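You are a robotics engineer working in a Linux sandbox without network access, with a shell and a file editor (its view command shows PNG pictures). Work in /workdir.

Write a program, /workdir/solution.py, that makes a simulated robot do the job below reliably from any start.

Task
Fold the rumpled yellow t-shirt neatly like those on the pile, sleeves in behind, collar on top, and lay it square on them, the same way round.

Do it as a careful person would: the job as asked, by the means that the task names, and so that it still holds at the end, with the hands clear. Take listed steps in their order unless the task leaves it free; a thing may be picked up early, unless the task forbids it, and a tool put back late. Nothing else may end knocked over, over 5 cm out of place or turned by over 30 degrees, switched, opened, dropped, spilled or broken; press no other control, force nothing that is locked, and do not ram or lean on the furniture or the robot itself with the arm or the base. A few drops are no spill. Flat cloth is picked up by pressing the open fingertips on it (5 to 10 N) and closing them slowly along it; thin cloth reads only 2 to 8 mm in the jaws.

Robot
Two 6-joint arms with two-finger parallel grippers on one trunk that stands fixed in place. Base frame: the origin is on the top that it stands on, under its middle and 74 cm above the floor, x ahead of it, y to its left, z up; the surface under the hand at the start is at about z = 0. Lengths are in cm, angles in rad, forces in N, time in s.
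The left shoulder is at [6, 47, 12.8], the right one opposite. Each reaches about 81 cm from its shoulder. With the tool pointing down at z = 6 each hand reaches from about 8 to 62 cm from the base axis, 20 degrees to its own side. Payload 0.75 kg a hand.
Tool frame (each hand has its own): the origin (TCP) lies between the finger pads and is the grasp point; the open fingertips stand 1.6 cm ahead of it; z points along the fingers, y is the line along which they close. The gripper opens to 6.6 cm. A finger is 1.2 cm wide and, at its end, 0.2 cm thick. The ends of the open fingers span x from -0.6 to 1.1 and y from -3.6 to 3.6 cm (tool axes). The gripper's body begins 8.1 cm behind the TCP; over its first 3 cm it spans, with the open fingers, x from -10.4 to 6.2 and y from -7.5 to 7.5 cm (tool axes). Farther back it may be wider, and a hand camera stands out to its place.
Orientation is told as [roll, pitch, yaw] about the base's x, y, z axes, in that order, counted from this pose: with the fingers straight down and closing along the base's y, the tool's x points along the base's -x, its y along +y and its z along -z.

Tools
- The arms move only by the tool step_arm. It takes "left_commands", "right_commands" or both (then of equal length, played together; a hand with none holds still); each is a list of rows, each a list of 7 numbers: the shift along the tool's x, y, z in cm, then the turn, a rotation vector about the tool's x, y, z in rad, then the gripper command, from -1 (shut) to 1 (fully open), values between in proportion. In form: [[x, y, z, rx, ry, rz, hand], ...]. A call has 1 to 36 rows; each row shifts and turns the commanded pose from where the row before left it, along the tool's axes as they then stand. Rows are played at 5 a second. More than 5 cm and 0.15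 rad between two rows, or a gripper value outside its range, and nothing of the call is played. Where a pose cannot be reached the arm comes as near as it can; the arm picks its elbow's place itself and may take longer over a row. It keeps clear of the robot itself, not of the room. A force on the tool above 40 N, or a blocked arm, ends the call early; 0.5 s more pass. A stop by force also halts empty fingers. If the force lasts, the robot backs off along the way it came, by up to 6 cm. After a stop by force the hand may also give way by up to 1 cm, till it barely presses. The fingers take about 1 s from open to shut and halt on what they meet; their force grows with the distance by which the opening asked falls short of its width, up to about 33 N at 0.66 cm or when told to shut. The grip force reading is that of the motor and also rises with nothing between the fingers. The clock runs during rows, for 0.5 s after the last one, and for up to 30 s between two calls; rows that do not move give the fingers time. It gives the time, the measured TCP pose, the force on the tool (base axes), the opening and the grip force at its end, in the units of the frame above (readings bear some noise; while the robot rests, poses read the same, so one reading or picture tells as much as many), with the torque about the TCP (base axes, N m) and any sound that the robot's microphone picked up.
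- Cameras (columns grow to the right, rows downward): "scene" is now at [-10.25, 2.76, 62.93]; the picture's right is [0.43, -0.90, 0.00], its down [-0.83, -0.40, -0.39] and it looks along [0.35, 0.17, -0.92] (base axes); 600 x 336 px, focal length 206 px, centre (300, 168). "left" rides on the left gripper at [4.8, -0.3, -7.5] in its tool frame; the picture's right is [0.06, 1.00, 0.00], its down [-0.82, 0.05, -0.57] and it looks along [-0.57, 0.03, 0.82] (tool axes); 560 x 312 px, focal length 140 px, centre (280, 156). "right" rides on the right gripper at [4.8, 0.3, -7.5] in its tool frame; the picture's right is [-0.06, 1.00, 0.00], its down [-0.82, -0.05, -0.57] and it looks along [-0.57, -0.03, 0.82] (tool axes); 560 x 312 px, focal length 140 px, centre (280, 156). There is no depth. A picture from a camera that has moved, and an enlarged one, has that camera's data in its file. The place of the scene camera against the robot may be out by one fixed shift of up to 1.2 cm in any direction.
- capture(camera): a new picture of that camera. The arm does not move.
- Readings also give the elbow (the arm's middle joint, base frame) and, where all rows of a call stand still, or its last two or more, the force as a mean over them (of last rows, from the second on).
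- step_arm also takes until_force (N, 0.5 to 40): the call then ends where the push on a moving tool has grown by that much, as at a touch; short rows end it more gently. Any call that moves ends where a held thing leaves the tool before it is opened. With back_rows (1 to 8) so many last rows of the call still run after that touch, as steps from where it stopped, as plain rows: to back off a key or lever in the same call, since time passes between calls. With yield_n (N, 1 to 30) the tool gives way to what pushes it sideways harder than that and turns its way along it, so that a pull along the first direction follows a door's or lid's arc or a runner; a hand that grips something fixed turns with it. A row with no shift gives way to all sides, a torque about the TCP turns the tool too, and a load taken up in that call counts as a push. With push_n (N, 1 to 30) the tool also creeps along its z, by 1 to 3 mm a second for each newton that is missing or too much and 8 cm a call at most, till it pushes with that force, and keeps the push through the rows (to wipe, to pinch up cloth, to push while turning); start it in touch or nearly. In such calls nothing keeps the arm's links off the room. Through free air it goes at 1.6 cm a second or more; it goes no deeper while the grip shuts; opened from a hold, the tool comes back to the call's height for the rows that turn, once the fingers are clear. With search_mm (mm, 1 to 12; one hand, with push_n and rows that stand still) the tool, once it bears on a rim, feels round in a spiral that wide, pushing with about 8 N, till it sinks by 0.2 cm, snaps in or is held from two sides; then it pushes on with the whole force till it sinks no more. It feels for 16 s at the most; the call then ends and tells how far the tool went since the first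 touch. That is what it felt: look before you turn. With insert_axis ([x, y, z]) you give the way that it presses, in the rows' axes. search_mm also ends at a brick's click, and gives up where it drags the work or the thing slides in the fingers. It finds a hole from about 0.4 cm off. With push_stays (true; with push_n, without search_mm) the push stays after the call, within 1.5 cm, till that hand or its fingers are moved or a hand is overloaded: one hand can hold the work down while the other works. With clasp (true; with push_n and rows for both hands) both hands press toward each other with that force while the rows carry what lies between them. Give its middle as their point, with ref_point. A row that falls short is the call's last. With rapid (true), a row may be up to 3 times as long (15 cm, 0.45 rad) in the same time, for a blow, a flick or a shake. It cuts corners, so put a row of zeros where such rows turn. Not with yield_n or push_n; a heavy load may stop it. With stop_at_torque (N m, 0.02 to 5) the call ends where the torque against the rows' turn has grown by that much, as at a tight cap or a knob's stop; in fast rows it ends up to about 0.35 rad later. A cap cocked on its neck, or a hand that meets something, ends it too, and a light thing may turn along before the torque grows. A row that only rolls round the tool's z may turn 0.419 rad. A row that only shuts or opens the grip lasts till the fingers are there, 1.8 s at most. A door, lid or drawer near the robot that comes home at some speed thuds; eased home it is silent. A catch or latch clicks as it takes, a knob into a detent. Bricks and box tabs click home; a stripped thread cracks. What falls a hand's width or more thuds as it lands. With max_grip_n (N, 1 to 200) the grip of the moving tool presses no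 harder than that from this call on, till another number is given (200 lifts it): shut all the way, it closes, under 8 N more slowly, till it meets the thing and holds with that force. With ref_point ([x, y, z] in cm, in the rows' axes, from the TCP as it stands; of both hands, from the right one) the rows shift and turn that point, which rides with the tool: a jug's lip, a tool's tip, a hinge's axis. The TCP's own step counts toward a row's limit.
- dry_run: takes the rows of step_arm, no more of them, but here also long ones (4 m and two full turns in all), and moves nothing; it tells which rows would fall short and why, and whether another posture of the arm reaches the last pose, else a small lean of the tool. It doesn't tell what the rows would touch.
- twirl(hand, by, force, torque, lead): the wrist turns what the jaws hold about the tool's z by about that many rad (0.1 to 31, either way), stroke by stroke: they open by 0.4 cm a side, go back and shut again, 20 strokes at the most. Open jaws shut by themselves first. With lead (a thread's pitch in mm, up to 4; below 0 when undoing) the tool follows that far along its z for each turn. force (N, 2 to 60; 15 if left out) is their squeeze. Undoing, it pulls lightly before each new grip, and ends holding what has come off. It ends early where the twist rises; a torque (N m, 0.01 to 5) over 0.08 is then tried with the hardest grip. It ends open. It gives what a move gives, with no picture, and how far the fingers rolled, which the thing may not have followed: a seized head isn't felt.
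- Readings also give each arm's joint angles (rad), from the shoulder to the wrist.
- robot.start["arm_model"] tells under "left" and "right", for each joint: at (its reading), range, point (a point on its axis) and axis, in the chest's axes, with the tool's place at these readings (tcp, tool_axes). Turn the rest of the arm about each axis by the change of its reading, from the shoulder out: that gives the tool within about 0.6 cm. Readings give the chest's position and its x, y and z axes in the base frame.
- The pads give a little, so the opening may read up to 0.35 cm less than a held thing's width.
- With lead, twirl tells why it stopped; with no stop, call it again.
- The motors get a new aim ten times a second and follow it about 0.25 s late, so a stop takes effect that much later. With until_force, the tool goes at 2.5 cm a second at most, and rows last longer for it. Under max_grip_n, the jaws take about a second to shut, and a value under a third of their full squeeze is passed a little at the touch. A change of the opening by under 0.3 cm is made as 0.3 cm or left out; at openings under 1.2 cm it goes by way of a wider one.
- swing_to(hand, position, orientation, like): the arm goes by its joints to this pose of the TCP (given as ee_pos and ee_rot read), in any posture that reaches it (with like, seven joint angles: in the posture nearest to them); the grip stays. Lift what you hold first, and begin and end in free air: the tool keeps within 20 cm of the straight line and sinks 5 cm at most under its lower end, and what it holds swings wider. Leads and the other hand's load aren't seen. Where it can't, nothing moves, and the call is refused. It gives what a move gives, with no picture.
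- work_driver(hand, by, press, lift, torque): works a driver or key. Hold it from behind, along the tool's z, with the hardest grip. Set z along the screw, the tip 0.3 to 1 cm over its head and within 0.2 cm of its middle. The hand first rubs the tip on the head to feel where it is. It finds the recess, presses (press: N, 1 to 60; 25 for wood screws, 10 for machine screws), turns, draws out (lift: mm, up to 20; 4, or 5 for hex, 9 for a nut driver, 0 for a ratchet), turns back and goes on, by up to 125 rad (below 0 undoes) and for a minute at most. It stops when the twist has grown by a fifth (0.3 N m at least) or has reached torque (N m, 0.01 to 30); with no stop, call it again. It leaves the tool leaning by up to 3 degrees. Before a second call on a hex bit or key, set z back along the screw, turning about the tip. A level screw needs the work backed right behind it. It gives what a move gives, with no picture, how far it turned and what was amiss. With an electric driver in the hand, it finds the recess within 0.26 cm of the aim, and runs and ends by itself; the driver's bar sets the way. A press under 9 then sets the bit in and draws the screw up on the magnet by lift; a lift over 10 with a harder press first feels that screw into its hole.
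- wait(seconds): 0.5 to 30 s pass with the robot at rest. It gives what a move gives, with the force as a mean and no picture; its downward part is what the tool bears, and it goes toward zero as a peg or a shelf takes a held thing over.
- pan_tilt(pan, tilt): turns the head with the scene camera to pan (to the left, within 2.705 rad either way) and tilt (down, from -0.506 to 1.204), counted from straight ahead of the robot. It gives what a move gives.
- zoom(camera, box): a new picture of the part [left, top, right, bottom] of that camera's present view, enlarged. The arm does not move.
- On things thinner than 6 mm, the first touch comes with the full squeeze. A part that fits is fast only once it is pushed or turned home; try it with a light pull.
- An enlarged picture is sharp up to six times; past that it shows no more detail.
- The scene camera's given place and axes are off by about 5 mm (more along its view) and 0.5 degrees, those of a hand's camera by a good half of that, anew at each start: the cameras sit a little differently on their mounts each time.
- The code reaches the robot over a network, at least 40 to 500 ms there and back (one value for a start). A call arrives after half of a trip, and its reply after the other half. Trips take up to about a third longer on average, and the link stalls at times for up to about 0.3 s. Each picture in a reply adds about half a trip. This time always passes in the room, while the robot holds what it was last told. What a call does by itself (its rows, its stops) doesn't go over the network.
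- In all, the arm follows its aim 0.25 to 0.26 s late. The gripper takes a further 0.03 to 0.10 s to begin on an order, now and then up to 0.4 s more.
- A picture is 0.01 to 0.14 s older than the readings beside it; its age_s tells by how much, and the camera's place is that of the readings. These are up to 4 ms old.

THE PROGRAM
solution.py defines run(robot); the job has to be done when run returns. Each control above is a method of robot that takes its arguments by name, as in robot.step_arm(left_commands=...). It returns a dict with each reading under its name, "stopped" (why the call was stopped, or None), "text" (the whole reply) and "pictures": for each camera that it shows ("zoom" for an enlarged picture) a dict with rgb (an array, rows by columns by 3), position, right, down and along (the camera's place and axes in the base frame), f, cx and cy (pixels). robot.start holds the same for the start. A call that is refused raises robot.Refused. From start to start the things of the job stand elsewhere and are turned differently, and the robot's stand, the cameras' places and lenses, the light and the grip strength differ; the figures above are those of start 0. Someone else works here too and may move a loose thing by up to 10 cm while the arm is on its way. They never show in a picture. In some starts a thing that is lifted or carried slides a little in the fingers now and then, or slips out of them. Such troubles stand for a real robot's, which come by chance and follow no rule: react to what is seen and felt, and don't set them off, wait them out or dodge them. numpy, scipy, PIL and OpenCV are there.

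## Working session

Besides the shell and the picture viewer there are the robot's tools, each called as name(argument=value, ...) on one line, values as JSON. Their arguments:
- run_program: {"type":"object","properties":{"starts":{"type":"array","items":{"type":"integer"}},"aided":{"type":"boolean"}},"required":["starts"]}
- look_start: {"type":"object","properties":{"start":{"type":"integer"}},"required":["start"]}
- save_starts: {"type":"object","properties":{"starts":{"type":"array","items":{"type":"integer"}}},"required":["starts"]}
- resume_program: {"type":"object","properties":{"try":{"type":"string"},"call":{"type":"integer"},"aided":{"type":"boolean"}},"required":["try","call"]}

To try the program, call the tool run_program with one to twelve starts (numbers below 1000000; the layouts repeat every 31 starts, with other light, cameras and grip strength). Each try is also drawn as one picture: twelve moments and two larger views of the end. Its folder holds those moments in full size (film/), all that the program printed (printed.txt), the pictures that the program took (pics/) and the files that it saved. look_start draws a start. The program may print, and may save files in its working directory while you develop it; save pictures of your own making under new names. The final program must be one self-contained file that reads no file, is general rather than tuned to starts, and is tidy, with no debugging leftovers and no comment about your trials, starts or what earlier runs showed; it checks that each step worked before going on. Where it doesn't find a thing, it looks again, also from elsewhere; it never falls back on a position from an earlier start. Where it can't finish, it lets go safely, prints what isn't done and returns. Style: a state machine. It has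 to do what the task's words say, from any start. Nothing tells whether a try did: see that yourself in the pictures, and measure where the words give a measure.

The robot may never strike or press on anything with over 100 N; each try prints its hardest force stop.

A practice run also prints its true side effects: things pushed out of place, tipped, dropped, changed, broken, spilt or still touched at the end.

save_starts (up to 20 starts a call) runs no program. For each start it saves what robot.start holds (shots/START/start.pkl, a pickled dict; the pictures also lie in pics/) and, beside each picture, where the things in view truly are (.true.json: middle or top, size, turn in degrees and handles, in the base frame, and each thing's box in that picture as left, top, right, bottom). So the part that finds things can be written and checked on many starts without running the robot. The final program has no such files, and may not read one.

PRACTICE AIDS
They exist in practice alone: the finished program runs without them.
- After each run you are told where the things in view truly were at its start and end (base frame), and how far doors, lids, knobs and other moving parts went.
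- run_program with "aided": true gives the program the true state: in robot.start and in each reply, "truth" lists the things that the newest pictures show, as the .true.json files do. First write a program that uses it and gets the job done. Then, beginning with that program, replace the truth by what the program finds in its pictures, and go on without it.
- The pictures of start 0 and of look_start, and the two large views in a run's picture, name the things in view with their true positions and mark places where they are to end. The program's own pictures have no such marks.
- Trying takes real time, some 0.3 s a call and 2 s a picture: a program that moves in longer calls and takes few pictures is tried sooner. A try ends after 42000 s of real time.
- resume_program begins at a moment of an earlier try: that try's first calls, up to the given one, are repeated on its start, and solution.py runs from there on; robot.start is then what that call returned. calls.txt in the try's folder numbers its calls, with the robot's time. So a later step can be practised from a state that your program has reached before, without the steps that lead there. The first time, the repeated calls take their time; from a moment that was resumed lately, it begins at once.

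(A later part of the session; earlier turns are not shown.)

```bash
cd /workdir; cat src/i_job.py
```

```text
# ---------------------------------------------------------------- the job

class State(enum.Enum):
    CALIBRATE = "calibrate"
    ASSESS = "assess"
    SHAKE_OUT = "shake_out"
    LAY_BY_SHOULDERS = "lay_by_shoulders"
    LAY_BY_HEM = "lay_by_hem"
    FOLD_SIDES = "fold_sides"
    FOLD_IN_HALF = "fold_in_half"
    SHIFT_PACKET = "shift_packet"
    LAY_ON_PILE = "lay_on_pile"
    CHECK_PILE = "check_pile"
    TAKE_OFF_PILE = "take_off_pile"
    RECOVER = "recover"
    DONE = "done"
    GIVE_UP = "give_up"


class Landing(typing.NamedTuple):
    """A way onto the pile. Less cloth hanging ahead of the hands, a shorter run and an aim off its middle spare reach."""

    cost: float
    longest_hang: float
    run: float
    miss: float


class Job:
    """The state machine: each state is a method that returns the next one."""

    TIME_LIMIT, LAST_RESTART, WORST_PLAN = 900.0, 560.0, 80.0
    MOST_SETBACKS, MOST_TRAILS, MOST_LAYS, MOST_REFOLDS, MOST_SHIFTS, MOST_MISSES = 12, 3, 4, 2, 2, 4
    HEAD_POSES = ((Eyes.PAN, Eyes.TILT), (0.6, 1.15), (-0.6, 1.15), (0.0, 0.85))
    THICKNESS = {State.FOLD_SIDES: 0.8, State.FOLD_IN_HALF: 1.4}
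    SPREAD_OUT, FOLDED = (State.LAY_BY_SHOULDERS, State.LAY_BY_HEM), (State.FOLD_SIDES, State.FOLD_IN_HALF)
    FINISHING = (State.FOLD_IN_HALF, State.SHIFT_PACKET, State.LAY_ON_PILE)
    INSTEAD = {State.FOLD_SIDES: State.LAY_BY_SHOULDERS, State.FOLD_IN_HALF: State.FOLD_SIDES,
               State.SHIFT_PACKET: State.LAY_ON_PILE, State.SHAKE_OUT: State.RECOVER}
    SHORTEST_DIAGONAL = 39.5
    FOLD_OPENING, STRETCH = 4.4, 1.1
    RELEASE, SWEEP = 1.5, 3.0
    HALF_OPENING, HALF_INSET, HALF_SURPLUS = 5.0, 2.0, 0.9
    SCOOP_DEPTHS, SPREAD, DROOP, OVERRUN = (4.6, 5.3, 5.8), 0.8, 0.65, 0.6
    LANDINGS = (Landing(0, 20.0, 1.0, 0.0), Landing(6, 16.0, 0.72, 0.0), Landing(10, 16.0, 0.72, 1.0), Landing(20, 14.5, 0.52, 1.3))
    RELEASE_HEIGHT, TOP_HEIGHT, TOP_PRINT = Pile.HEIGHT + 1.5, Pile.HEIGHT + 2.6, np.array([0.0, -2.7])

    def __init__(self, robot):
        self.robot = robot
        self.arms = Arms(robot)
        self.hands = Hands(self.arms)
        self.eyes = Eyes(robot)
        self.survey = self.sight = None
        self.collar = self.hem = self.trunk = self.laid_in = self.diagonal = None
        self.face_up, self.sides_to_fold = False, {}
        self.last_move, self.failed = None, []
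        self.shakes = self.lays = self.refolds = self.packets = self.shifts = self.misses = self.setbacks = 0

    def run(self, state=State.CALIBRATE):
        while state not in (State.DONE, State.GIVE_UP):
            try:
                following = getattr(self, state.value)()
                if state not in (State.ASSESS, State.RECOVER):
                    self.failed = []
            except (Setback, self.robot.Refused) as setback:
                print(f"{state.value}: {setback}")
                following = self._after(setback, state)
            state = following
        getattr(self, state.value)()

    def _after(self, setback, state):
        """A shirt that lies out of the hands' reach is laid elsewhere; after other setbacks they are freed first."""
        self.setbacks += 1
        self.failed.append(state)
        if self.setbacks > self.MOST_SETBACKS:
            return State.GIVE_UP
        if not isinstance(setback, OutOfReach) or any(map(self.arms.holds_cloth, SIDES)) or state is State.TAKE_OFF_PILE:
            return State.RECOVER
        return self._instead(state)

    def _instead(self, state):
        """What to try where a move cannot be made."""
        if state is State.FOLD_SIDES and self.last_move in self.FOLDED:
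            return State.SHAKE_OUT
        return self.INSTEAD.get(state, State.SHAKE_OUT)

    # ---- looking

    def calibrate(self):
        """Finds how the scene camera sits by looking at the shut fingertips."""
        eyes, sightings = self.eyes, []
        eyes.turn_head()
        self.hands.go(Hands.REST, dict.fromkeys(SIDES, 0.0))
        backdrop = eyes.capture()
        for x, y, tilt in ((18, 28, 0.6), (45, 25, 0.1)):
            self.hands.go({side: outward(side, (x, y * SIGN[side], 11), tilt) for side in SIDES})
            for side in SIDES:
                tip, axes = self.arms.pose(side)
                picture = eyes.enlarge(tip, 7)
                pixel = fingertip_pixel(View(picture), backdrop, tip, axes)
                if pixel is not None:
                    sightings.append((picture, tip, pixel))
        if len(sightings) > 1:
            eyes.correction = camera_correction(sightings)[0]
        eyes.calibrated = True
        return State.ASSESS

    def look(self, height):
        """Finds the pile, the table and the shirt, turning the head elsewhere for what does not show."""
        eyes = self.eyes
        self.hands.park()
        self.sight = None
        for index, head in enumerate(self.HEAD_POSES):
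            if index:
                eyes.turn_head(*head)
            eyes.capture()
            eyes.find_pile()
            if eyes.pile is not None:
                if self.survey is None or eyes.pile.shift_from(self.survey.pile) > 2:
                    eyes.table = Table(eyes.overview)
                    self.survey = Survey(eyes)
                self.sight = eyes.find_shirt(height)
            if self.sight is not None:
                break
        if index:
            eyes.turn_head()
            eyes.capture()
        if eyes.pile is None:
            raise Setback("the pile is nowhere to be seen")

    def assess(self):
        """Looks at how the shirt lies and chooses the next move."""
        self.look(self.THICKNESS.get(self.last_move, CLOTH_HEIGHT))
        if self.sight is None:
            raise Setback("the shirt is nowhere to be seen")
        state = self._judge_packet() if self.last_move is State.FOLD_IN_HALF else None
        if state is None and self.last_move in self.FOLDED:
            state = self._judge_strip()
        state = state or self._judge_spread()
        if state is not State.SHAKE_OUT and self.failed.count(state) > 1 + (state in self.FINISHING):
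            state = self._instead(state)
        return State.GIVE_UP if self.arms.reading["time"] > self.TIME_LIMIT and state not in self.FINISHING else state

    def _late(self):
        """Whether there is no time left to begin afresh."""
        return self.arms.reading["time"] > self.LAST_RESTART

    def _judge_spread(self):
        """The next move for a shirt that is not folded: folding, if one of its sides lies straight, else spreading."""
        sight, hems = self.sight, likely_hems(self.sight.silhouette)
        found = (sight.collar_above_print(10), sight.front_collar(), sight.neck_opposite(hems))
        self.collar = next(filter(self._fits_last_move, found), None)
        self.face_up = self.collar is not None
        if self.face_up and sight.print_middle is not None:
            self.sides_to_fold = self._straight_sides()
            if self.sides_to_fold:
                return State.FOLD_SIDES
        elif not self.face_up and sight.silhouette.area > 750:
            self.collar = self._find_collar()
            self.face_up = self.collar is not None and sight.area_of(sight.print, self.collar, (0, -14), (8, 9)) > 2
        self.hem = self._find_hem(hems)
        if self.lays >= self.MOST_LAYS or self.last_move in self.FOLDED or (self.collar is None and self.hem is None):
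            return State.SHAKE_OUT
        return State.LAY_BY_HEM if self.collar is None or self.hem is not None and self._hem_is_next() else State.LAY_BY_SHOULDERS

    def _hem_is_next(self):
        """Whether to go on by the hem where both ends of the shirt show."""
        if self.last_move is State.SHAKE_OUT:
            in_fold = self.laid_in.local(self.collar.origin)[1] > -7
            return self.diagonal.shows_hem or in_fold and self.survey.suits_hem()
        return self.last_move is State.LAY_BY_SHOULDERS and self.survey.suits_hem()

    def _fits_last_move(self, collar):
        """Whether there is a collar that points the way in which the shirt has just been spread out."""
        return collar is not None and (self.last_move not in self.SPREAD_OUT or abs(wrapped(collar.angle - self.laid_in.angle)) < 0.8)

    def _expected(self, point):
        """Where the last move may have left a point of the shirt; what passed for a cuff may have been a corner of the hem."""
        if self.last_move is State.SHAKE_OUT:
            return [self.laid_in.world(self.diagonal.place(point) * (way, 1)) for way in (1, -1)[:2 - self.diagonal.shows_hem]]
        return [self.laid_in.world(point)] if self.last_move in self.SPREAD_OUT else []

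    def _straight_sides(self):
        """The sides along which the shirt lies smooth and at its full length, each with its fault and its trunk."""
        sight, found = self.sight, {}
        for way in (1, -1):
            trunk = sight.trunk(self.collar, way)
            side, hem = trunk.sides[way], trunk.hem
            fault = max((LENGTH - trunk.length) / 2.4, side.roughness / 0.8, abs(side.slope) / 0.2, hem.roughness / 0.8,
                        abs(hem.slope) / 0.2, abs(trunk.frame.local(sight.print_middle)[0]) / 2.0, sight.wrinkles(trunk) / 25,
                        (sight.silhouette.distance(trunk.frame.world((way * 10.5, -4))) + 2.5) / 2.0)
            if side.seen and hem.seen and fault < 1 + 0.3 * max(self.lays - 1, 0):
                found[way] = fault, trunk
        return found

    def _find_collar(self):
        """The collar by its outline alone; a poorer likeness will do where the last move should have left it."""
        for error, collar in self.sight.collars():
            expected = any(np.linalg.norm(collar.origin - spot) < 8 for spot in self._expected((0, 0)))
            if error < (0.42 if expected and self._fits_last_move(collar) else 0.26):
                return collar
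        return None

    def _find_hem(self, hems):
        """The frame and width of the likeliest hem, or None; a poorer one will do where the last move should have left it."""
        spots, trust = self._expected((0, -LENGTH)), 5
        if self.last_move is State.SHAKE_OUT and self.diagonal.shows_hem:
            trust = 12
        elif self.last_move is State.SHAKE_OUT:
            spots.append(self.laid_in.world((0, -LENGTH - LEFT_CUFF[1] + 2)))
        hems = [(doubt - trust * any(np.linalg.norm(frame.origin - spot) < 9 for spot in spots), frame, width)
                for doubt, frame, width in hems]
        doubt, *hem = min(hems, key=cost_of, default=[math.inf])
        return hem if doubt < 3.5 else None

    def _folded_trunk(self):
        """Finds the trunk of a shirt that lies about as it was folded; tells whether it did."""
        neck = self.sight.neck(self.laid_in.angle)
        if neck is not None:
            self.trunk = self.sight.trunk(neck)
            self.collar, self.face_up = self.trunk.frame, True
        return neck is not None

    def _off_centre(self):
        """How far the collar and the print lie from midway between the creases."""
        trunk = self.trunk
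        return abs(trunk.reach(1, -5) - trunk.reach(-1, -5) - trunk.frame.local(self.sight.print_middle)[0]) / 2

    def _judge_strip(self):
        """The next move for a shirt whose sides have been folded, or None if it has to be spread out again."""
        if not self._folded_trunk() or self.trunk.length < 39 or self.trunk.hem.roughness > 1.5:
            return None
        trunk = self.trunk
        faults = {way: max(abs(trunk.reach(way, -5) - CREASE) / 2.1, abs(trunk.reach(way, -40) - HEM_CREASE) / 3.0,
                           trunk.sides[way].bulge / 1.7) for way in (1, -1)}
        self.sides_to_fold = {way: (fault, trunk) for way, fault in faults.items() if fault < 1}
        worst = max(*faults.values(), abs(trunk.width(-5) - 2 * CREASE + 0.2) / 1.8, (trunk.width(-40) - 2 * CREASE) / 1.5,
                    abs(trunk.hem.slope) / 0.11, self._off_centre() / 1.4, self.sight.wrinkles(trunk) / 45)
        if worst < 1 + 0.2 * self.refolds + 0.5 * self._late():
            return State.FOLD_IN_HALF
        return State.FOLD_SIDES if self.sides_to_fold and self.refolds < self.MOST_REFOLDS else None

    def _judge_packet(self):
        """The next move if the shirt lies folded in half and fit for the pile, else None."""
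        if not self._folded_trunk():
            return None
        trunk = self.trunk
        faults = [abs(trunk.top + trunk.length - Pile.LENGTH) / 2.6, abs(trunk.hem.slope) / 0.15]
        faults += [abs(trunk.width(level) - Pile.WIDTH) / 3.0 for level in (-4, -18)]
        faults += [side.bulge / 1.7 for side in trunk.sides.values()]
        faults += [self._off_centre() / 1.8, self.sight.fit_print(trunk.frame.angle)[1] / 0.27]
        begun = self.shifts or self.misses
        if max(faults) > 1 + 0.1 * (self.packets - 1) + 0.2 * bool(begun) + self._late() or self.misses >= self.MOST_MISSES:
            return None
        stay, = self.survey.packet(trunk.frame, self._inside_creases(GRIP_FROM_FOLD - trunk.length, 0), np.zeros((1, 2)))
        cramped = min(map(cost_of, self._shifts().values())) < stay
        return State.SHIFT_PACKET if cramped and self.shifts < self.MOST_SHIFTS * (1 + (stay > 15)) else State.LAY_ON_PILE

    # ---- spreading the shirt out

    def _cheapest(self, options, kind=Plan):
        """The plan, and what goes with it, of the least awkward option: a cost, the arguments of a plan and more."""
        total, best = math.inf, None
        for cost, arguments, *more in sorted(options, key=cost_of):
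            if cost < total:
                plan = kind(self.eyes.pile, *arguments)
                if cost + plan.cost < total and plan.cost < self.WORST_PLAN:
                    total, best = cost + plan.cost, (plan, *more)
        if best is None:
            raise OutOfReach("the hands cannot work there")
        return best

    def shake_out(self):
        """Spreads the shirt out anew: a folded one from its chest, any other from a corner that stands out."""
        neck = self.sight.neck(self.laid_in.angle) if self.last_move in self.FOLDED else None
        if neck is not None:
            held = CHEST_SPOTS[self.shakes % 2]
            return self._shake_from(Pinch(neck.world(held), neck.angle, self.THICKNESS[self.last_move] - 0.3, 0.7), held)
        silhouette = self.sight.silhouette
        radii = np.linalg.norm(silhouette.outline - silhouette.centre, axis=1)
        tips = sorted(tips_of(silhouette), key=lambda tip: -np.roll(radii, 20 - tip[0])[:41].mean())
        corners = [Pinch(silhouette.outline[index] + 2.3 * inwards, heading(inwards) + QUARTER, 0.4, 0.7) for index, inwards, _ in tips]
        corners = [corner for corner in corners if self.eyes.table.top.distance(corner.point[:2]) < -3]
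        if not corners:
            corners = [Pinch(silhouette.nearest_edge(self.survey.floor.middle) * 0.8 + silhouette.centre * 0.2, 0.0, 0.4, 0.0)]
        return self._shake_from(corners[max(self.shakes - 1, 0) % min(3, len(corners))], LEFT_CUFF)
< truncated lines 289-352 >
...shoulders(self):
        """Hangs the shirt from its shoulders and lays it down face up; one that is tucked in is pinched near the neck."""
        collar, silhouette, pinches = self.collar, self.sight.silhouette, []
        for way in (1, -1):
            seam, inwards = np.array([way * 12.5, -2.8]), unit([-way * 0.45, -1])
            outside = silhouette.distance(collar.world(seam))
            edge = seam if outside < -2 else collar.local(silhouette.nearest_edge(collar.world(seam)))
            spot = NECK_SPOT * (way, 1) if outside > 3.3 else edge + 1.8 * inwards
            pinches.append(Pinch(collar.world(spot), collar.angle - QUARTER + heading(inwards), strictness=2))
        half_span = min(np.linalg.norm(pinches[0].point - pinches[1].point) / 2 + 0.9, SHOULDER_SPOT[0])
        return self._lay_sheet(State.LAY_BY_SHOULDERS, pinches, self.face_up, half_span)

    def lay_by_hem(self):
        """Hangs the shirt from the corners of its hem and lays it down face up."""
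        frame, width = self.hem
        face_up = self.sight.area_of(self.sight.print, frame, (0, LENGTH - PRINT_DEPTH), (9, 9)) > 10
        if self.last_move is State.SHAKE_OUT and self.diagonal.shows_hem:
            face_up = self.diagonal.face_up((0, -LENGTH))
        pinches = [Pinch(frame.world((way * (width / 2 - 2.3), 1.7)), frame.angle, strictness=3) for way in (1, -1)]
        return self._lay_sheet(State.LAY_BY_HEM, pinches, face_up, min(width / 2 - 0.8, CORNER_SPOT[0]))

    def _lay_sheet(self, move, pinches, face_up, half_span):
        """Lifts the shirt by two pinches, the first on its right as it lies, and draws it out over the table."""
        spot, way = (SHOULDER_SPOT, 1) if move is State.LAY_BY_SHOULDERS else (CORNER_SPOT, -1)
        options = []
        for hand in SIDES:
            starts = dict(zip((hand, OTHER[hand]), pinches if face_up else pinches[::-1]))
            points = {side: pinch.point for side, pinch in starts.items()}
            cost, frame = self.survey.sheet(spot, hand)
            cost += pair_cost({side: point[:2] for side, point in points.items()})
            ends = {side: frame.world(end) for side, end in across((half_span, spot[1]), hand).items()}
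            options.append((cost, (starts, hang_and_lay(points, ends, way * frame.v, SHEET_SLOPE), 0.7), frame))
        plan, frame = self._cheapest(options)
        self.hands.pinch(plan.starts, *((3.2,) if move is State.LAY_BY_SHOULDERS else (4.0, SIDES)))
        self.last_move, self.laid_in, self.lays, self.refolds = move, frame, self.lays + 1, 0
        self.hands.carry(plan.legs[0], 4.0, rest=3)
        self.hands.carry(plan.legs[1], 3.5)
        if face_up:
            self.hands.set_down(dict.fromkeys(SIDES, 0.3))
            self.hands.spread_and_let_go(SIDES, 3.5)
        else:
            self.hands.let_go(SIDES, 3.2)
        return State.ASSESS

    # ---- folding

    def fold_sides(self):
        """Hangs the shirt from the crease of one side and lays it down to and fro, so that both sides come to lie under it."""
        options = []
        for (way, top_hand), (cost, frame) in self.survey.strips.items():
            if way not in self.sides_to_fold:
                continue
            fault, trunk = self.sides_to_fold[way]
            hands, offsets = (top_hand, OTHER[top_hand]), np.array(FAN_PINCHES)
            if trunk.open_side:
                offsets[1] -= np.clip(HALF_WIDTH - trunk.reach(way, -40), 0, 2)
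            else:
                offsets = np.minimum(offsets, trunk.reach(way, np.array([-5, -40])) - 1.2)
            spots = trunk.crease_ends(way, *offsets)
            top, hem = map(fan_way, offsets, FAN_CREASES)
            span = max(np.linalg.norm(spots[0] - spots[1]), 35.5) + self.STRETCH
            levels = np.sqrt(span ** 2 - ((top - hem) ** 2).sum(-1)) * [[0], [-1]] + TOP_PINCH + self.STRETCH / 2
            lay = {side: at_height(frame.world(np.stack([way * profile[:, 0], level], -1)), profile[:, 1])
                   for side, profile, level in zip(hands, (top, hem), levels)}
            pinches = {side: Pinch(trunk.frame.world(spot), trunk.frame.angle + QUARTER, strictness=8) for side, spot in zip(hands, spots)}
            points = {side: pinch.point for side, pinch in pinches.items()}
            legs = [hang_points(points, {side: lay[side][0] for side in SIDES})]
            legs += [{side: lay[side][part] for side in SIDES} for part in (slice(1, len(FAN_SLOPE)), slice(len(FAN_SLOPE), None))]
            cost += 6 * fault ** 2 + pair_cost({side: point[:2] for side, point in points.items()})
            options.append((cost, (pinches, legs, 3.0), way, frame, hands[1]))
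        plan, way, frame, hem_hand = self._cheapest(options)
        self.hands.pinch(plan.starts, self.FOLD_OPENING, [hem_hand])
        self.refolds += self.last_move in self.FOLDED
        self.last_move, self.laid_in = State.FOLD_SIDES, frame
        self.hands.carry(plan.legs[0], 3.5, rest=3)
        self.hands.lay(plan.legs[1], 3.0)
        self.hands.lay(plan.legs[2], 2.5)
        self.hands.let_go(SIDES, self.RELEASE, self.SWEEP * way * frame.u)
        return State.ASSESS

    def _inside_creases(self, level, inset):
        """Spots so far inside the two creases at this level, shared out between the hands as the pile needs it."""
        return {side: self.trunk.edge_at(way, level) - (way * inset, 0) for side, way in self.survey.edge_of.items()}

    def _abreast(self, frame, half_span, profile):
        """The ways on which the hands, to either side of a frame's middle line, follow a profile to its origin."""
        return {side: lay_points(frame.world((way * half_span, 0)), frame.v, profile) for side, way in self.survey.edge_of.items()}

    def fold_in_half(self):
        """Lifts the strip's middle and draws it over the hem, so that the hem's half rolls under the collar's."""
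        frame, spots = self.trunk.frame, self._inside_creases(-self.trunk.length / 2 - self.HALF_SURPLUS, self.HALF_INSET)
        ends = {side: frame.world(spot + (0.3 * np.sign(spot[0]), -HALF_FOLD_TRAVEL)) for side, spot in spots.items()}
        legs = [{side: lay_points(ends[side], -frame.v, profile) for side in SIDES} for profile in (HALF_FOLD_RISE, HALF_FOLD_SLOPE)]
        pinches = {side: Pinch(frame.world(spot), frame.angle, 0.5, 12) for side, spot in spots.items()}
        plan, = self._cheapest([(0, (pinches, legs, 4.0))])
        self.hands.pinch(plan.starts, self.HALF_OPENING, SIDES)
        self.last_move, self.laid_in = State.FOLD_IN_HALF, frame
        self.packets, self.shifts, self.misses = self.packets + 1, 0, 0
        self.hands.carry(plan.legs[0], 2.5)
        self.hands.lay(plan.legs[1], 2.8, exact=2)
        self.hands.let_go(SIDES, self.RELEASE + 0.7, -self.SWEEP * frame.v)
        return State.ASSESS

    def _shifts(self):
        """For each hand, the best shift by which it could draw the folded shirt towards its own side: (cost, shift)."""
        trunk, best = self.trunk, {}
        creases, middles = (self._inside_creases(level, 0) for level in (GRIP_FROM_FOLD - trunk.length, -trunk.length / 2))
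        for side, way in self.survey.edge_of.items():
            shifts = np.array([(way * pull, slant * pull) for pull in range(3, 15) for slant in np.linspace(-0.8, 0.8, 9)])
            costs = 1.5 + 0.1 * np.linalg.norm(shifts, axis=1) + self.survey.packet(trunk.frame, creases, shifts)
            costs += np.max([self.survey.shifted(trunk.frame, share * shifts).room_to_scoop(middles[side]) for share in (0, 0.5, 1)], 0)
            best[side] = costs.min(), shifts[costs.argmin()]
        return best

    def _edge_grips(self, level):
        """Where the hands are to pin the folded shirt as they scoop up its creases at this level; after a miss they bite deeper."""
        frame, depth = self.trunk.frame, self.SCOOP_DEPTHS[min(self.misses, len(self.SCOOP_DEPTHS) - 1)]
        return {side: Pinch(frame.world(spot), heading(-self.survey.edge_of[side] * frame.u), 0.8)
                for side, spot in self._inside_creases(level, depth).items()}

    def shift_packet(self):
        """Draws the folded shirt by one crease to where both hands have room beside it."""
        frame, grips, options = self.trunk.frame, self._edge_grips(-self.trunk.length / 2), []
        for side, (cost, shift) in self._shifts().items():
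            start = grips[side].point
            end = start + at_height(frame.world(shift) - frame.origin, 0.0)
            drag = np.array([start + 1.5 * UP, end + 1.5 * UP, end + 0.5 * UP])
            options.append((cost, ({side: grips[side]}, [{side: drag}], self.survey.edge_of), side))
        plan, side = self._cheapest(options, EdgePlan)
        self.shifts += 1
        if self.hands.scoop(side, *plan.starts[side]):
            start, axes = plan.starts[side]
            self.hands.carry({side: [(self.arms.aim[side][0] + point - start, axes) for point, _ in plan.legs[0][side]]}, 2.0)
        else:
            self.misses += 1
        self.hands.slide_out([side])
        return State.ASSESS

    def _onto_pile(self, starts, hang, landing):
        """The legs from these points onto the pile, with so much of the folded shirt hanging ahead of the hands."""
        pile, trunk = self.eyes.pile.frame, self.trunk
        far = max(SHOULDER.values(), key=lambda shoulder: np.linalg.norm(shoulder[:2] - pile.origin))
        aim = pile.moved((landing.miss * np.sign(pile.local(far)[0]), (trunk.top + trunk.length) / 2 - hang + self.OVERRUN))
        lay = self._abreast(aim, np.linalg.norm(starts["left"] - starts["right"]) / 2,
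                            PACKET_SLOPE * (landing.run, hang / PACKET_HANG) + (0, self.RELEASE_HEIGHT))
        return [lift_points(starts, {side: way[0] for side, way in lay.items()}, 4), {side: way[1:] for side, way in lay.items()}]

    def _plan_transfer(self):
        """The plan for taking the folded shirt onto the pile, and how much of it hangs ahead of the hands."""
        trunk, options = self.trunk, []
        for landing in self.LANDINGS:
            hang = min(trunk.top + trunk.length - GRIP_FROM_FOLD, landing.longest_hang)
            grips = self._edge_grips(trunk.top - hang)
            left, right = (trunk.frame.local(grips[side].point) for side in SIDES)
            heights = np.linspace(4, hang + self.RELEASE_HEIGHT - 1.3, 3)
            rise = self._abreast(trunk.frame.moved((left + right) / 2), abs(left[0] - right[0]) / 2 + self.SPREAD,
                                 np.stack([-0.012 * heights ** 2, heights], -1))
            legs = [rise, *self._onto_pile({side: way[-1] for side, way in rise.items()}, hang, landing)]
            options.append((landing.cost, (grips, legs, self.survey.edge_of, self.DROOP * landing.run), hang))
        return self._cheapest(options, EdgePlan)

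    def lay_on_pile(self):
        """Lifts the folded shirt by its creases near the fold and lays it on the pile, collar first."""
        plan, hang = self._plan_transfer()
        for count, side in enumerate(SIDES, 1):
            if not self.hands.scoop(side, *plan.starts[side]):
                self.misses += 1
                self.hands.slide_out(SIDES[:count])
                return State.ASSESS
        self.last_move = State.LAY_ON_PILE
        self.hands.carry(plan.legs[0], 3.0, rest=2)
        planned_for, aims = self.eyes.pile, self.arms.aim
        self.eyes.capture()
        self.eyes.find_pile(0.35)
        if self.eyes.pile.shift_from(planned_for) > 2.0:
            starts = {side: aims[side][0] for side in SIDES}
            plan, = self._cheapest([(landing.cost, (aims, self._onto_pile(starts, hang, landing), self.survey.edge_of,
                                                    self.DROOP * landing.run, plan.seats)) for landing in self.LANDINGS], EdgePlan)
        else:
            self.eyes.pile = planned_for
        self.hands.carry(plan.legs[-2], 2.6, rest=3)
        self.hands.land(plan.legs[-1], 2.6)
        self.hands.slide_out(SIDES)
        return State.CHECK_PILE

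    def check_pile(self):
        """Looks whether the shirt lies smooth and square on the pile; if not, it is begun afresh while there is time."""
        self.hands.park()
        self.eyes.capture()
        beside = self.eyes.find_shirt()
        if beside is not None and beside.silhouette.area > 200:
            return State.ASSESS
        self.sight = self.eyes.look_at_pile(self.TOP_HEIGHT)
        if self.sight is None:
            raise Setback("the pile does not show")
        if self.sight.print_middle is not None and max(self._faults_on_pile()) < 1:
            return State.DONE
        return State.GIVE_UP if self._late() else State.TAKE_OFF_PILE

    def _faults_on_pile(self):
        """How far the top shirt is warped, shifted, turned, beyond the pile's edges and short of a collar; 1 will just do."""
        pile, silhouette = self.eyes.pile, self.sight.silhouette
        mark, warp = self.sight.fit_print(pile.frame.angle)
        room = self.eyes.shadow(pile.corners(0.25, self.TOP_HEIGHT - 0.5), silhouette.grid, self.TOP_HEIGHT)
        return [warp / 0.36, *np.abs(pile.frame.local(mark.origin) - self.TOP_PRINT) / 2.0,
                abs(mark.angle - pile.frame.angle) / 0.25, room.distance(silhouette.outline).max() / 2.3,
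                (0.04 - self.sight.neckline_above(Frame(mark.origin, pile.frame.angle))) / 0.0105]

    # ---- ending

    def _free_hands(self):
        """Sets down what hangs from the hands, opens them and takes them to their rest."""
        arms = self.arms
        arms.resync()
        holding = [side for side in SIDES if arms.holds_cloth(side) and arms.place(side)[2] > 17]
        spot = self.survey.floor.middle if self.survey is not None else None
        keeper = min(holding, key=lambda side: reach_cost(side, spot), default=None)
        for side in sorted(SIDES, key=lambda side: side == keeper):
            if side == keeper:
                with contextlib.suppress(Setback):
                    self.hands.go({side: outward(side, at_height(spot, max(arms.place(side)[2], 30)), 0.5)})
                    arms.move({side: [(at_height(spot, 9), None)]})
                arms.resync()
            self.hands.withdraw(side)

    def recover(self):
        self._free_hands()
        if self.last_move in (State.SHAKE_OUT, *self.SPREAD_OUT):
            self.last_move = None
        if not self.eyes.calibrated:
            return State.CALIBRATE
        return State.CHECK_PILE if self.last_move is State.LAY_ON_PILE else State.ASSESS

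    def done(self):
        print("The shirt lies folded on the pile.")

    def give_up(self):
        try:
            self._free_hands()
        except (Setback, self.robot.Refused) as setback:
            print(f"The hands could not be cleared: {setback}")
        print("Not done: the shirt does not lie neatly folded on the pile.")


def run(robot):
    Job(robot).run()
```

```bash
cd /workdir; sed -n 286,354p src/i_job.py; cat src/g_hands.py
```

```text
        if not corners:
            corners = [Pinch(silhouette.nearest_edge(self.survey.floor.middle) * 0.8 + silhouette.centre * 0.2, 0.0, 0.4, 0.0)]
        return self._shake_from(corners[max(self.shakes - 1, 0) % min(3, len(corners))], LEFT_CUFF)

    def take_off_pile(self):
        """Spreads a shirt that lies badly on the pile out anew, from its chest."""
        frame, middle, held = self.eyes.pile.frame, self.sight.print_middle, CHEST_SPOTS[self.shakes % 2]
        spot = (self.TOP_PRINT if middle is None else frame.local(middle)) + (0, PRINT_DEPTH - 1) + held
        return self._shake_from(Pinch(frame.world(np.clip(spot, -7, 7)), frame.angle, Pile.HEIGHT + 1.4, 0.7), held)

    def _shake_from(self, pinch, held):
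        """Hangs the shirt from a pinch, presumably on the spot held, takes its lowest corner too and lays it out between the two.

        Corners that lie less than a diagonal apart are the two cuffs; it is then hung from the second one first.
        """
        self.shakes, self.lays, self.refolds = self.shakes + 1, 0, 0
        for count in range(1, self.MOST_TRAILS + 1):
            first, trail = self._draw_trail(pinch, held)
            pinch = self._far_end(trail)
            span = min(np.linalg.norm(self.arms.place(first) - pinch.point) + 4, 51)
            if span > self.SHORTEST_DIAGONAL or count == self.MOST_TRAILS:
                break
            held = RIGHT_CUFF
            self.hands.let_go([first])
            self.hands.park()
        second, options = OTHER[first], []
        for diagonal in (Diagonal(held, 1), Diagonal(held, -1)):
            spots = across((diagonal.way * span / 2, 0), first)
            cost, frame = self.survey.diagonal(first, diagonal)
            legs = hang_and_lay({first: self.arms.aim[first][0], second: pinch.point},
                                {side: frame.world(spot) for side, spot in spots.items()}, frame.v, DIAGONAL_SLOPE)
            options.append((cost, ({first: self.arms.aim[first], second: pinch}, legs, 0.3), frame, diagonal))
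        plan, self.laid_in, self.diagonal = self._cheapest(options)
        self.hands.pinch({second: plan.starts[second]}, 3.2)
        self.hands.carry(plan.legs[0], 4.0, rest=3)
        self.hands.carry(plan.legs[1], 3.5)
        self.hands.let_go(SIDES)
        return State.ASSESS

    def _far_end(self, trail):
        """The pinch at the far end of the trailing shirt."""
        self.eyes.capture()
        sight = self.eyes.find_shirt()
        if sight is None:
            raise Setback("the trailing shirt does not show")
        cloth = sight.silhouette.grid.points()[sight.silhouette.mask]
        tip = cloth[trail.local(cloth)[:, 1].argmin()]
        inwards = unit(cloth[np.linalg.norm(cloth - tip, axis=1) < 4].mean(0) - tip)
        return Pinch(tip + 2.0 * inwards, heading(inwards) + QUARTER, strictness=1)

    def _draw_trail(self, pinch, held):
        """Lifts the shirt by a pinch and draws it over the table; tells the hand and where."""
        options = []
        for side in SIDES:
            cost, frame = self.survey.trail(side, held)
            lay = lay_points(frame.origin, frame.v, TRAIL_SLOPE)
            lift = np.array([pinch.point + 14 * UP, at_height((3 * pinch.point + lay[0]) / 4, 38 + pinch.point[2]), lay[0]])
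            plan = {side: pinch}, [{side: lift}, {side: lay[1:]}], 0.1
            options.append((cost + 4 * (SIGN[side] * self.eyes.pile.frame.origin[1] > 0), plan, side, frame))
        plan, side, frame = self._cheapest(options)
        self.hands.pinch(plan.starts, 3.2 if held in CHEST_SPOTS else 4.0)
        self.last_move, self.laid_in = State.SHAKE_OUT, frame
        self.hands.carry(plan.legs[0], 4.5, rest=3)
        self.hands.carry(plan.legs[1], 4.0)
        return side, frame

    def lay_by_shoulders(self):
        """Hangs the shirt from its shoulders and lays it down face up; one that is tucked in is pinched near the neck."""
        collar, silhouette, pinches = self.collar, self.sight.silhouette, []


# ---------------------------------------------------------------- handling cloth

class Hands:
    """Pinches cloth, carries it and lets go of it."""

    TRAVEL_HEIGHT, HOVER_HEIGHT, TRIAL_LIFT = 13.0, 2.6, 2.8
    PINCH_FORCE, SPREAD_FORCE, DRIFT = 8.6, 4.0, 0.4
    SCOOP_FORCE, SCOOP_BIAS, ROCK = 9.0, 0.01, 0.3
    LAYER, PACKET_LAYERS, RELIEF = 0.078, 8, ((34, 44), (0.25, 0.0))
    REST = {side: outward(side, (33, 47 * SIGN[side], 24), 0.0) for side in SIDES}

    def __init__(self, arms):
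        self.arms, self.relief = arms, 0.0

    def _route(self, side, point, axes):
        """A way to a pose above the things on the table, turning the wrist the way that is free."""
        start, start_axes = self.arms.aim[side]
        start = at_height(start, max(start[2], self.TRAVEL_HEIGHT))
        end = at_height(point, max(point[2] + 2, self.TRAVEL_HEIGHT) if point[2] < self.TRAVEL_HEIGHT else point[2])
        middle = (start + end) / 2
        middle[0] = max(middle[0], min(20.0, 34.0 - abs(middle[1])))
        middle += detour(side, middle)
        twists = [wrapped(yaw_of(each) - bearing(side, place)) for place, each in ((start, start_axes), (end, axes))]
        lean = (lean_of(start_axes) + lean_of(axes)) / 2
        halfway = turn(lean) @ tool_axes(bearing(side, middle) + sum(twists) / 2, 0.0)
        return [(start, start_axes), (middle, halfway), (end, axes), (point, axes)]

    def go(self, poses, openings=None):
        self.arms.move({side: self._route(side, *pose) for side, pose in poses.items()}, openings=openings)

    def park(self):
        """Takes the hands out of the camera's view, keeping most of their twist."""
        poses = {}
        for side in SIDES:
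            (point, axes), rest = self.arms.aim[side], self.REST[side][0]
            if np.linalg.norm(point - rest) > 1:
                twist = np.clip(wrapped(yaw_of(axes) - bearing(side, point)), -1.6, 1.6)
                poses[side] = rest, tool_axes(bearing(side, rest) + twist, 0.0)
        if poses:
            self.go(poses)

    def pinch(self, poses, opening, both_layers=()):
        """Pinches cloth up into a ridge and lifts that a little; a hand that gets too little tries again, wider and harder.

        The hands named in both_layers need the shirt's front and its back in the ridge.
        """
        arms = self.arms
        for attempt in range(3):
            hover = {side: (point + self.HOVER_HEIGHT * UP, axes) for side, (point, axes) in poses.items()}
            if attempt:
                self.set_down({side: point[2] for side, (point, _) in poses.items()})
                self.spread_and_let_go(poses, opening)
                opening = min(opening + 1.0, FULL_OPENING)
                arms.move({side: [pose] for side, pose in hover.items()}, 2.0, dict.fromkeys(poses, opening))
            else:
                self.go(hover, dict.fromkeys(poses, opening))
            self._touch({side: point for side, (point, _) in poses.items()})
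            self._press(poses, self.PINCH_FORCE + 1.5 * attempt)
            arms.work_fingers(dict.fromkeys(poses, 0.0), 3 + round(opening / 2))
            arms.flush()
            arms.queue({side: [(at_height(arms.aim[side][0], arms.place(side)[2] + self.TRIAL_LIFT), None)] for side in poses}, 1.5)
            arms.pause(poses, 1)
            arms.flush()
            poses = {side: pose for side, pose in poses.items()
                     if not arms.holds_cloth(side) or side in both_layers and arms.width(side) < 3 * self.LAYER}
            if not poses:
                return
        if not all(map(arms.holds_cloth, poses)):
            raise Setback("the fingers did not catch the cloth")

    @staticmethod
    def _fingers(axes):
        """For a tool that is rolled over a crease: the way from its lower finger to the upper one, and into the cloth."""
        upwards = np.sign(axes[2, 1]) * axes[:, 1]
        return upwards, unit(at_height(upwards + axes[:, 2], 0.0))

    def scoop(self, side, point, axes):
        """Pins folded cloth at a point with the inner finger, while the outer one sweeps its edge up against it.

        The hand first rocks from one finger to the other to feel at which roll both bear. It rolls on
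        as they close, so that the outer one stays on the table, and ends with the given axes. Near the
        shoulder, and after a jam, that finger is relieved, for there friction draws it into the table.
        Tells whether the hand holds all the layers.
        """
        arms = self.arms
        upwards = self._fingers(axes)[0]
        away, last_roll = unit(np.cross(UP, upwards)), math.asin(upwards[2])

        def posed(gap, roll):
            rolled = turn((last_roll - min(roll, last_roll)) * away) @ axes
            return point - gap / 2 * self._fingers(rolled)[0], rolled

        start, rolled = posed(FULL_OPENING, self.ROCK)
        self.go({side: (start + (self.HOVER_HEIGHT + 2.5) * UP, rolled)}, {side: FULL_OPENING})
        arms.move({side: [(start + (self.HOVER_HEIGHT + 1) * UP, None)]})
        self._touch({side: start + (1.7 + 0.85 * abs(axes[2, 0])) * UP})
        heights, aims = [], []
        for roll in (self.ROCK, 0.0):
            arms.queue({side: [(arms.aim[side][0], posed(FULL_OPENING, roll)[1])]})
            self._press([side], self.SCOOP_FORCE)
            arms.flush()
            heights.append(arms.place(side)[2])
            aims.append(arms.aim[side][0])
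        level = np.clip(self.ROCK / 2 + (heights[1] - heights[0]) / FULL_OPENING + self.SCOOP_BIAS, 0.05, self.ROCK)
        offset = aims[0] - (self.ROCK - level) * FULL_OPENING / 2 * UP - posed(FULL_OPENING, level)[0]
        thickness = 0.3 + 1.1 * self.PACKET_LAYERS * self.LAYER
        relief = self.relief + np.interp(np.linalg.norm((point - SHOULDER[side])[:2]), *self.RELIEF)
        for gap in np.linspace(FULL_OPENING, 1.0, 9):
            place, rolled = posed(gap, level + math.asin((thickness - relief) / gap) - math.asin(thickness / FULL_OPENING))
            arms.queue({side: [(place + offset, rolled)]}, openings={side: gap})
        for _ in range(2):
            arms.work_fingers({side: 0.0}, 2)
        try:
            arms.flush()
        except Setback:
            self.relief = min(self.relief + 0.15, 0.45)
            raise
        return arms.holds_cloth(side) and arms.width(side) > (self.PACKET_LAYERS - 1) * self.LAYER

    def slide_out(self, sides):
        """Opens the upper fingers and draws the lower ones out from under the creases."""
        ways = {side: self._fingers(self.arms.aim[side][1]) for side in sides}
        self.arms.work_fingers(dict.fromkeys(sides, 1.6), 2, {side: 0.5 * upwards for side, (upwards, _) in ways.items()})
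        self.arms.pause(sides, 1)
        self.arms.work_fingers(dict.fromkeys(sides, 4.0), 4,
                               {side: 1.4 * upwards - 4.5 * inwards + 1.2 * UP for side, (upwards, inwards) in ways.items()})
        self._lift_off(sides)

    def _touch(self, points):
        """Lowers the hovering fingertips onto the cloth, allowing for their lag and their drift from the shoulder."""
        arms = self.arms
        points = {side: point - at_height(self.DRIFT * direction(bearing(side, point)), 0.0) for side, point in points.items()}
        if max(np.linalg.norm(arms.lag(side)[:2]) for side in points) > 1.0:
            arms.move({side: [(at_height(point - arms.lag(side), arms.aim[side][0][2] - 0.7), None)]
                       for side, point in points.items()})
        arms.move({side: [(point - arms.lag(side) + rise * UP, None) for rise in (0.9, -0.1 - 5 * give(side, point))]
                   for side, point in points.items()}, 1.5)

    def _press(self, sides, force):
        """Feels its way down till the fingertips bear on something, and queues the rest of the push."""
        arms = self.arms
        for attempt in range(4):
            arms.queue({side: [(arms.aim[side][0] - UP * np.clip(
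                (force - arms.push(side)) * give(side, arms.aim[side][0]), -0.3, 1.0), None)] for side in sides})
            if attempt == 3 or all(arms.push(side) > 0.35 * force for side in sides):
                return arms.pause(sides, 1)
            arms.flush()

    def carry(self, leg, speed, rest=0):
        """Takes the held cloth along a leg of a plan, lets it come to rest and makes sure that it is still held."""
        self.arms.queue(leg, speed)
        self.arms.pause(leg, rest)
        self.arms.flush()
        if not all(self.arms.holds_cloth(side) for side in leg):
            raise Setback("the cloth slipped out of the fingers")

    def lay(self, leg, speed, exact=1, most_sinking=2.5):
        """Carries along a leg, making up for the joints' lag on so many of its last points."""
        count = len(leg["left"])
        if count > exact:
            self.carry({side: poses[:-exact] for side, poses in leg.items()}, speed)
        for first in range(count - exact, count, 2):
            lags = {side: np.clip(self.arms.lag(side), -2.5, (2.5, 2.5, most_sinking)) for side in leg}
            self.carry({side: [(point - lags[side], axes) for point, axes in poses[first:first + 2]]
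                        for side, poses in leg.items()}, speed if first + 2 < count else min(speed, 2.0))

    def land(self, leg, speed):
        """Lays cloth down exactly without bearing on what is under it; a tool that lies flat stays higher."""
        leg = {side: [(point + 3 * max(np.linalg.norm(lean_of(axes)) - 0.8, 0) * UP, axes) for point, axes in poses]
               for side, poses in leg.items()}
        self.lay(leg, speed, len(leg["left"]), 0.3)
        errors = {side: np.clip(self.arms.place(side) - poses[-1][0], -1.5, (1.5, 1.5, 0)) for side, poses in leg.items()}
        if max(map(np.linalg.norm, errors.values())) > 0.5:
            self.arms.queue({side: [(self.arms.aim[side][0] - error, None)] for side, error in errors.items()}, 1.0)

    def let_go(self, sides, opening=3.5, sweep=(0.0, 0.0)):
        """Opens and lifts the fingers, which first sweep the pinched ridge flat if asked."""
        self.arms.work_fingers(dict.fromkeys(sides, opening), 2)
        self.arms.pause(sides, 2)
        self._lift_off(sides, sweep)

    def _lift_off(self, sides, sweep=(0.0, 0.0)):
        arms = self.arms
        swept = {side: arms.aim[side][0] + at_height(sweep, 0.0) for side in sides}
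        arms.queue({side: [(point, None), (point + 3 * UP - 2 * arms.aim[side][1][:, 2], None)]
                    for side, point in swept.items()}, 2.0)
        arms.flush()

    def withdraw(self, side):
        """Opens a hand wherever it has got to and takes it to its rest by the joints."""
        arms = self.arms
        arms.work_fingers({side: 3.5}, 2)
        arms.pause([side], 2)
        with contextlib.suppress(Setback):
            arms.move({side: [(at_height(arms.aim[side][0], max(arms.aim[side][0][2], self.TRAVEL_HEIGHT)), None)]})
        arms.resync()
        arms.swing(side, *self.REST[side])

    def set_down(self, heights):
        """Queues the lowering of hands till their fingertips bear lightly on something at these heights."""
        arms = self.arms
        arms.queue({side: [(arms.aim[side][0] - (arms.place(side)[2] - height + self.SPREAD_FORCE * give(
            side, arms.aim[side][0])) * UP, None)] for side, height in heights.items()}, 1.0)

    def spread_and_let_go(self, sides, opening, shift=(0.0, 0.0)):
        """Opens fingers whose tips bear on the cloth, which draws the pinched ridge out again, and lifts them."""
        self.arms.work_fingers(dict.fromkeys(sides, opening), 3 + round(opening / 2), dict.fromkeys(sides, at_height(shift, 0.0)))
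        self.arms.pause(sides, 1)
        self._lift_off(sides)
```

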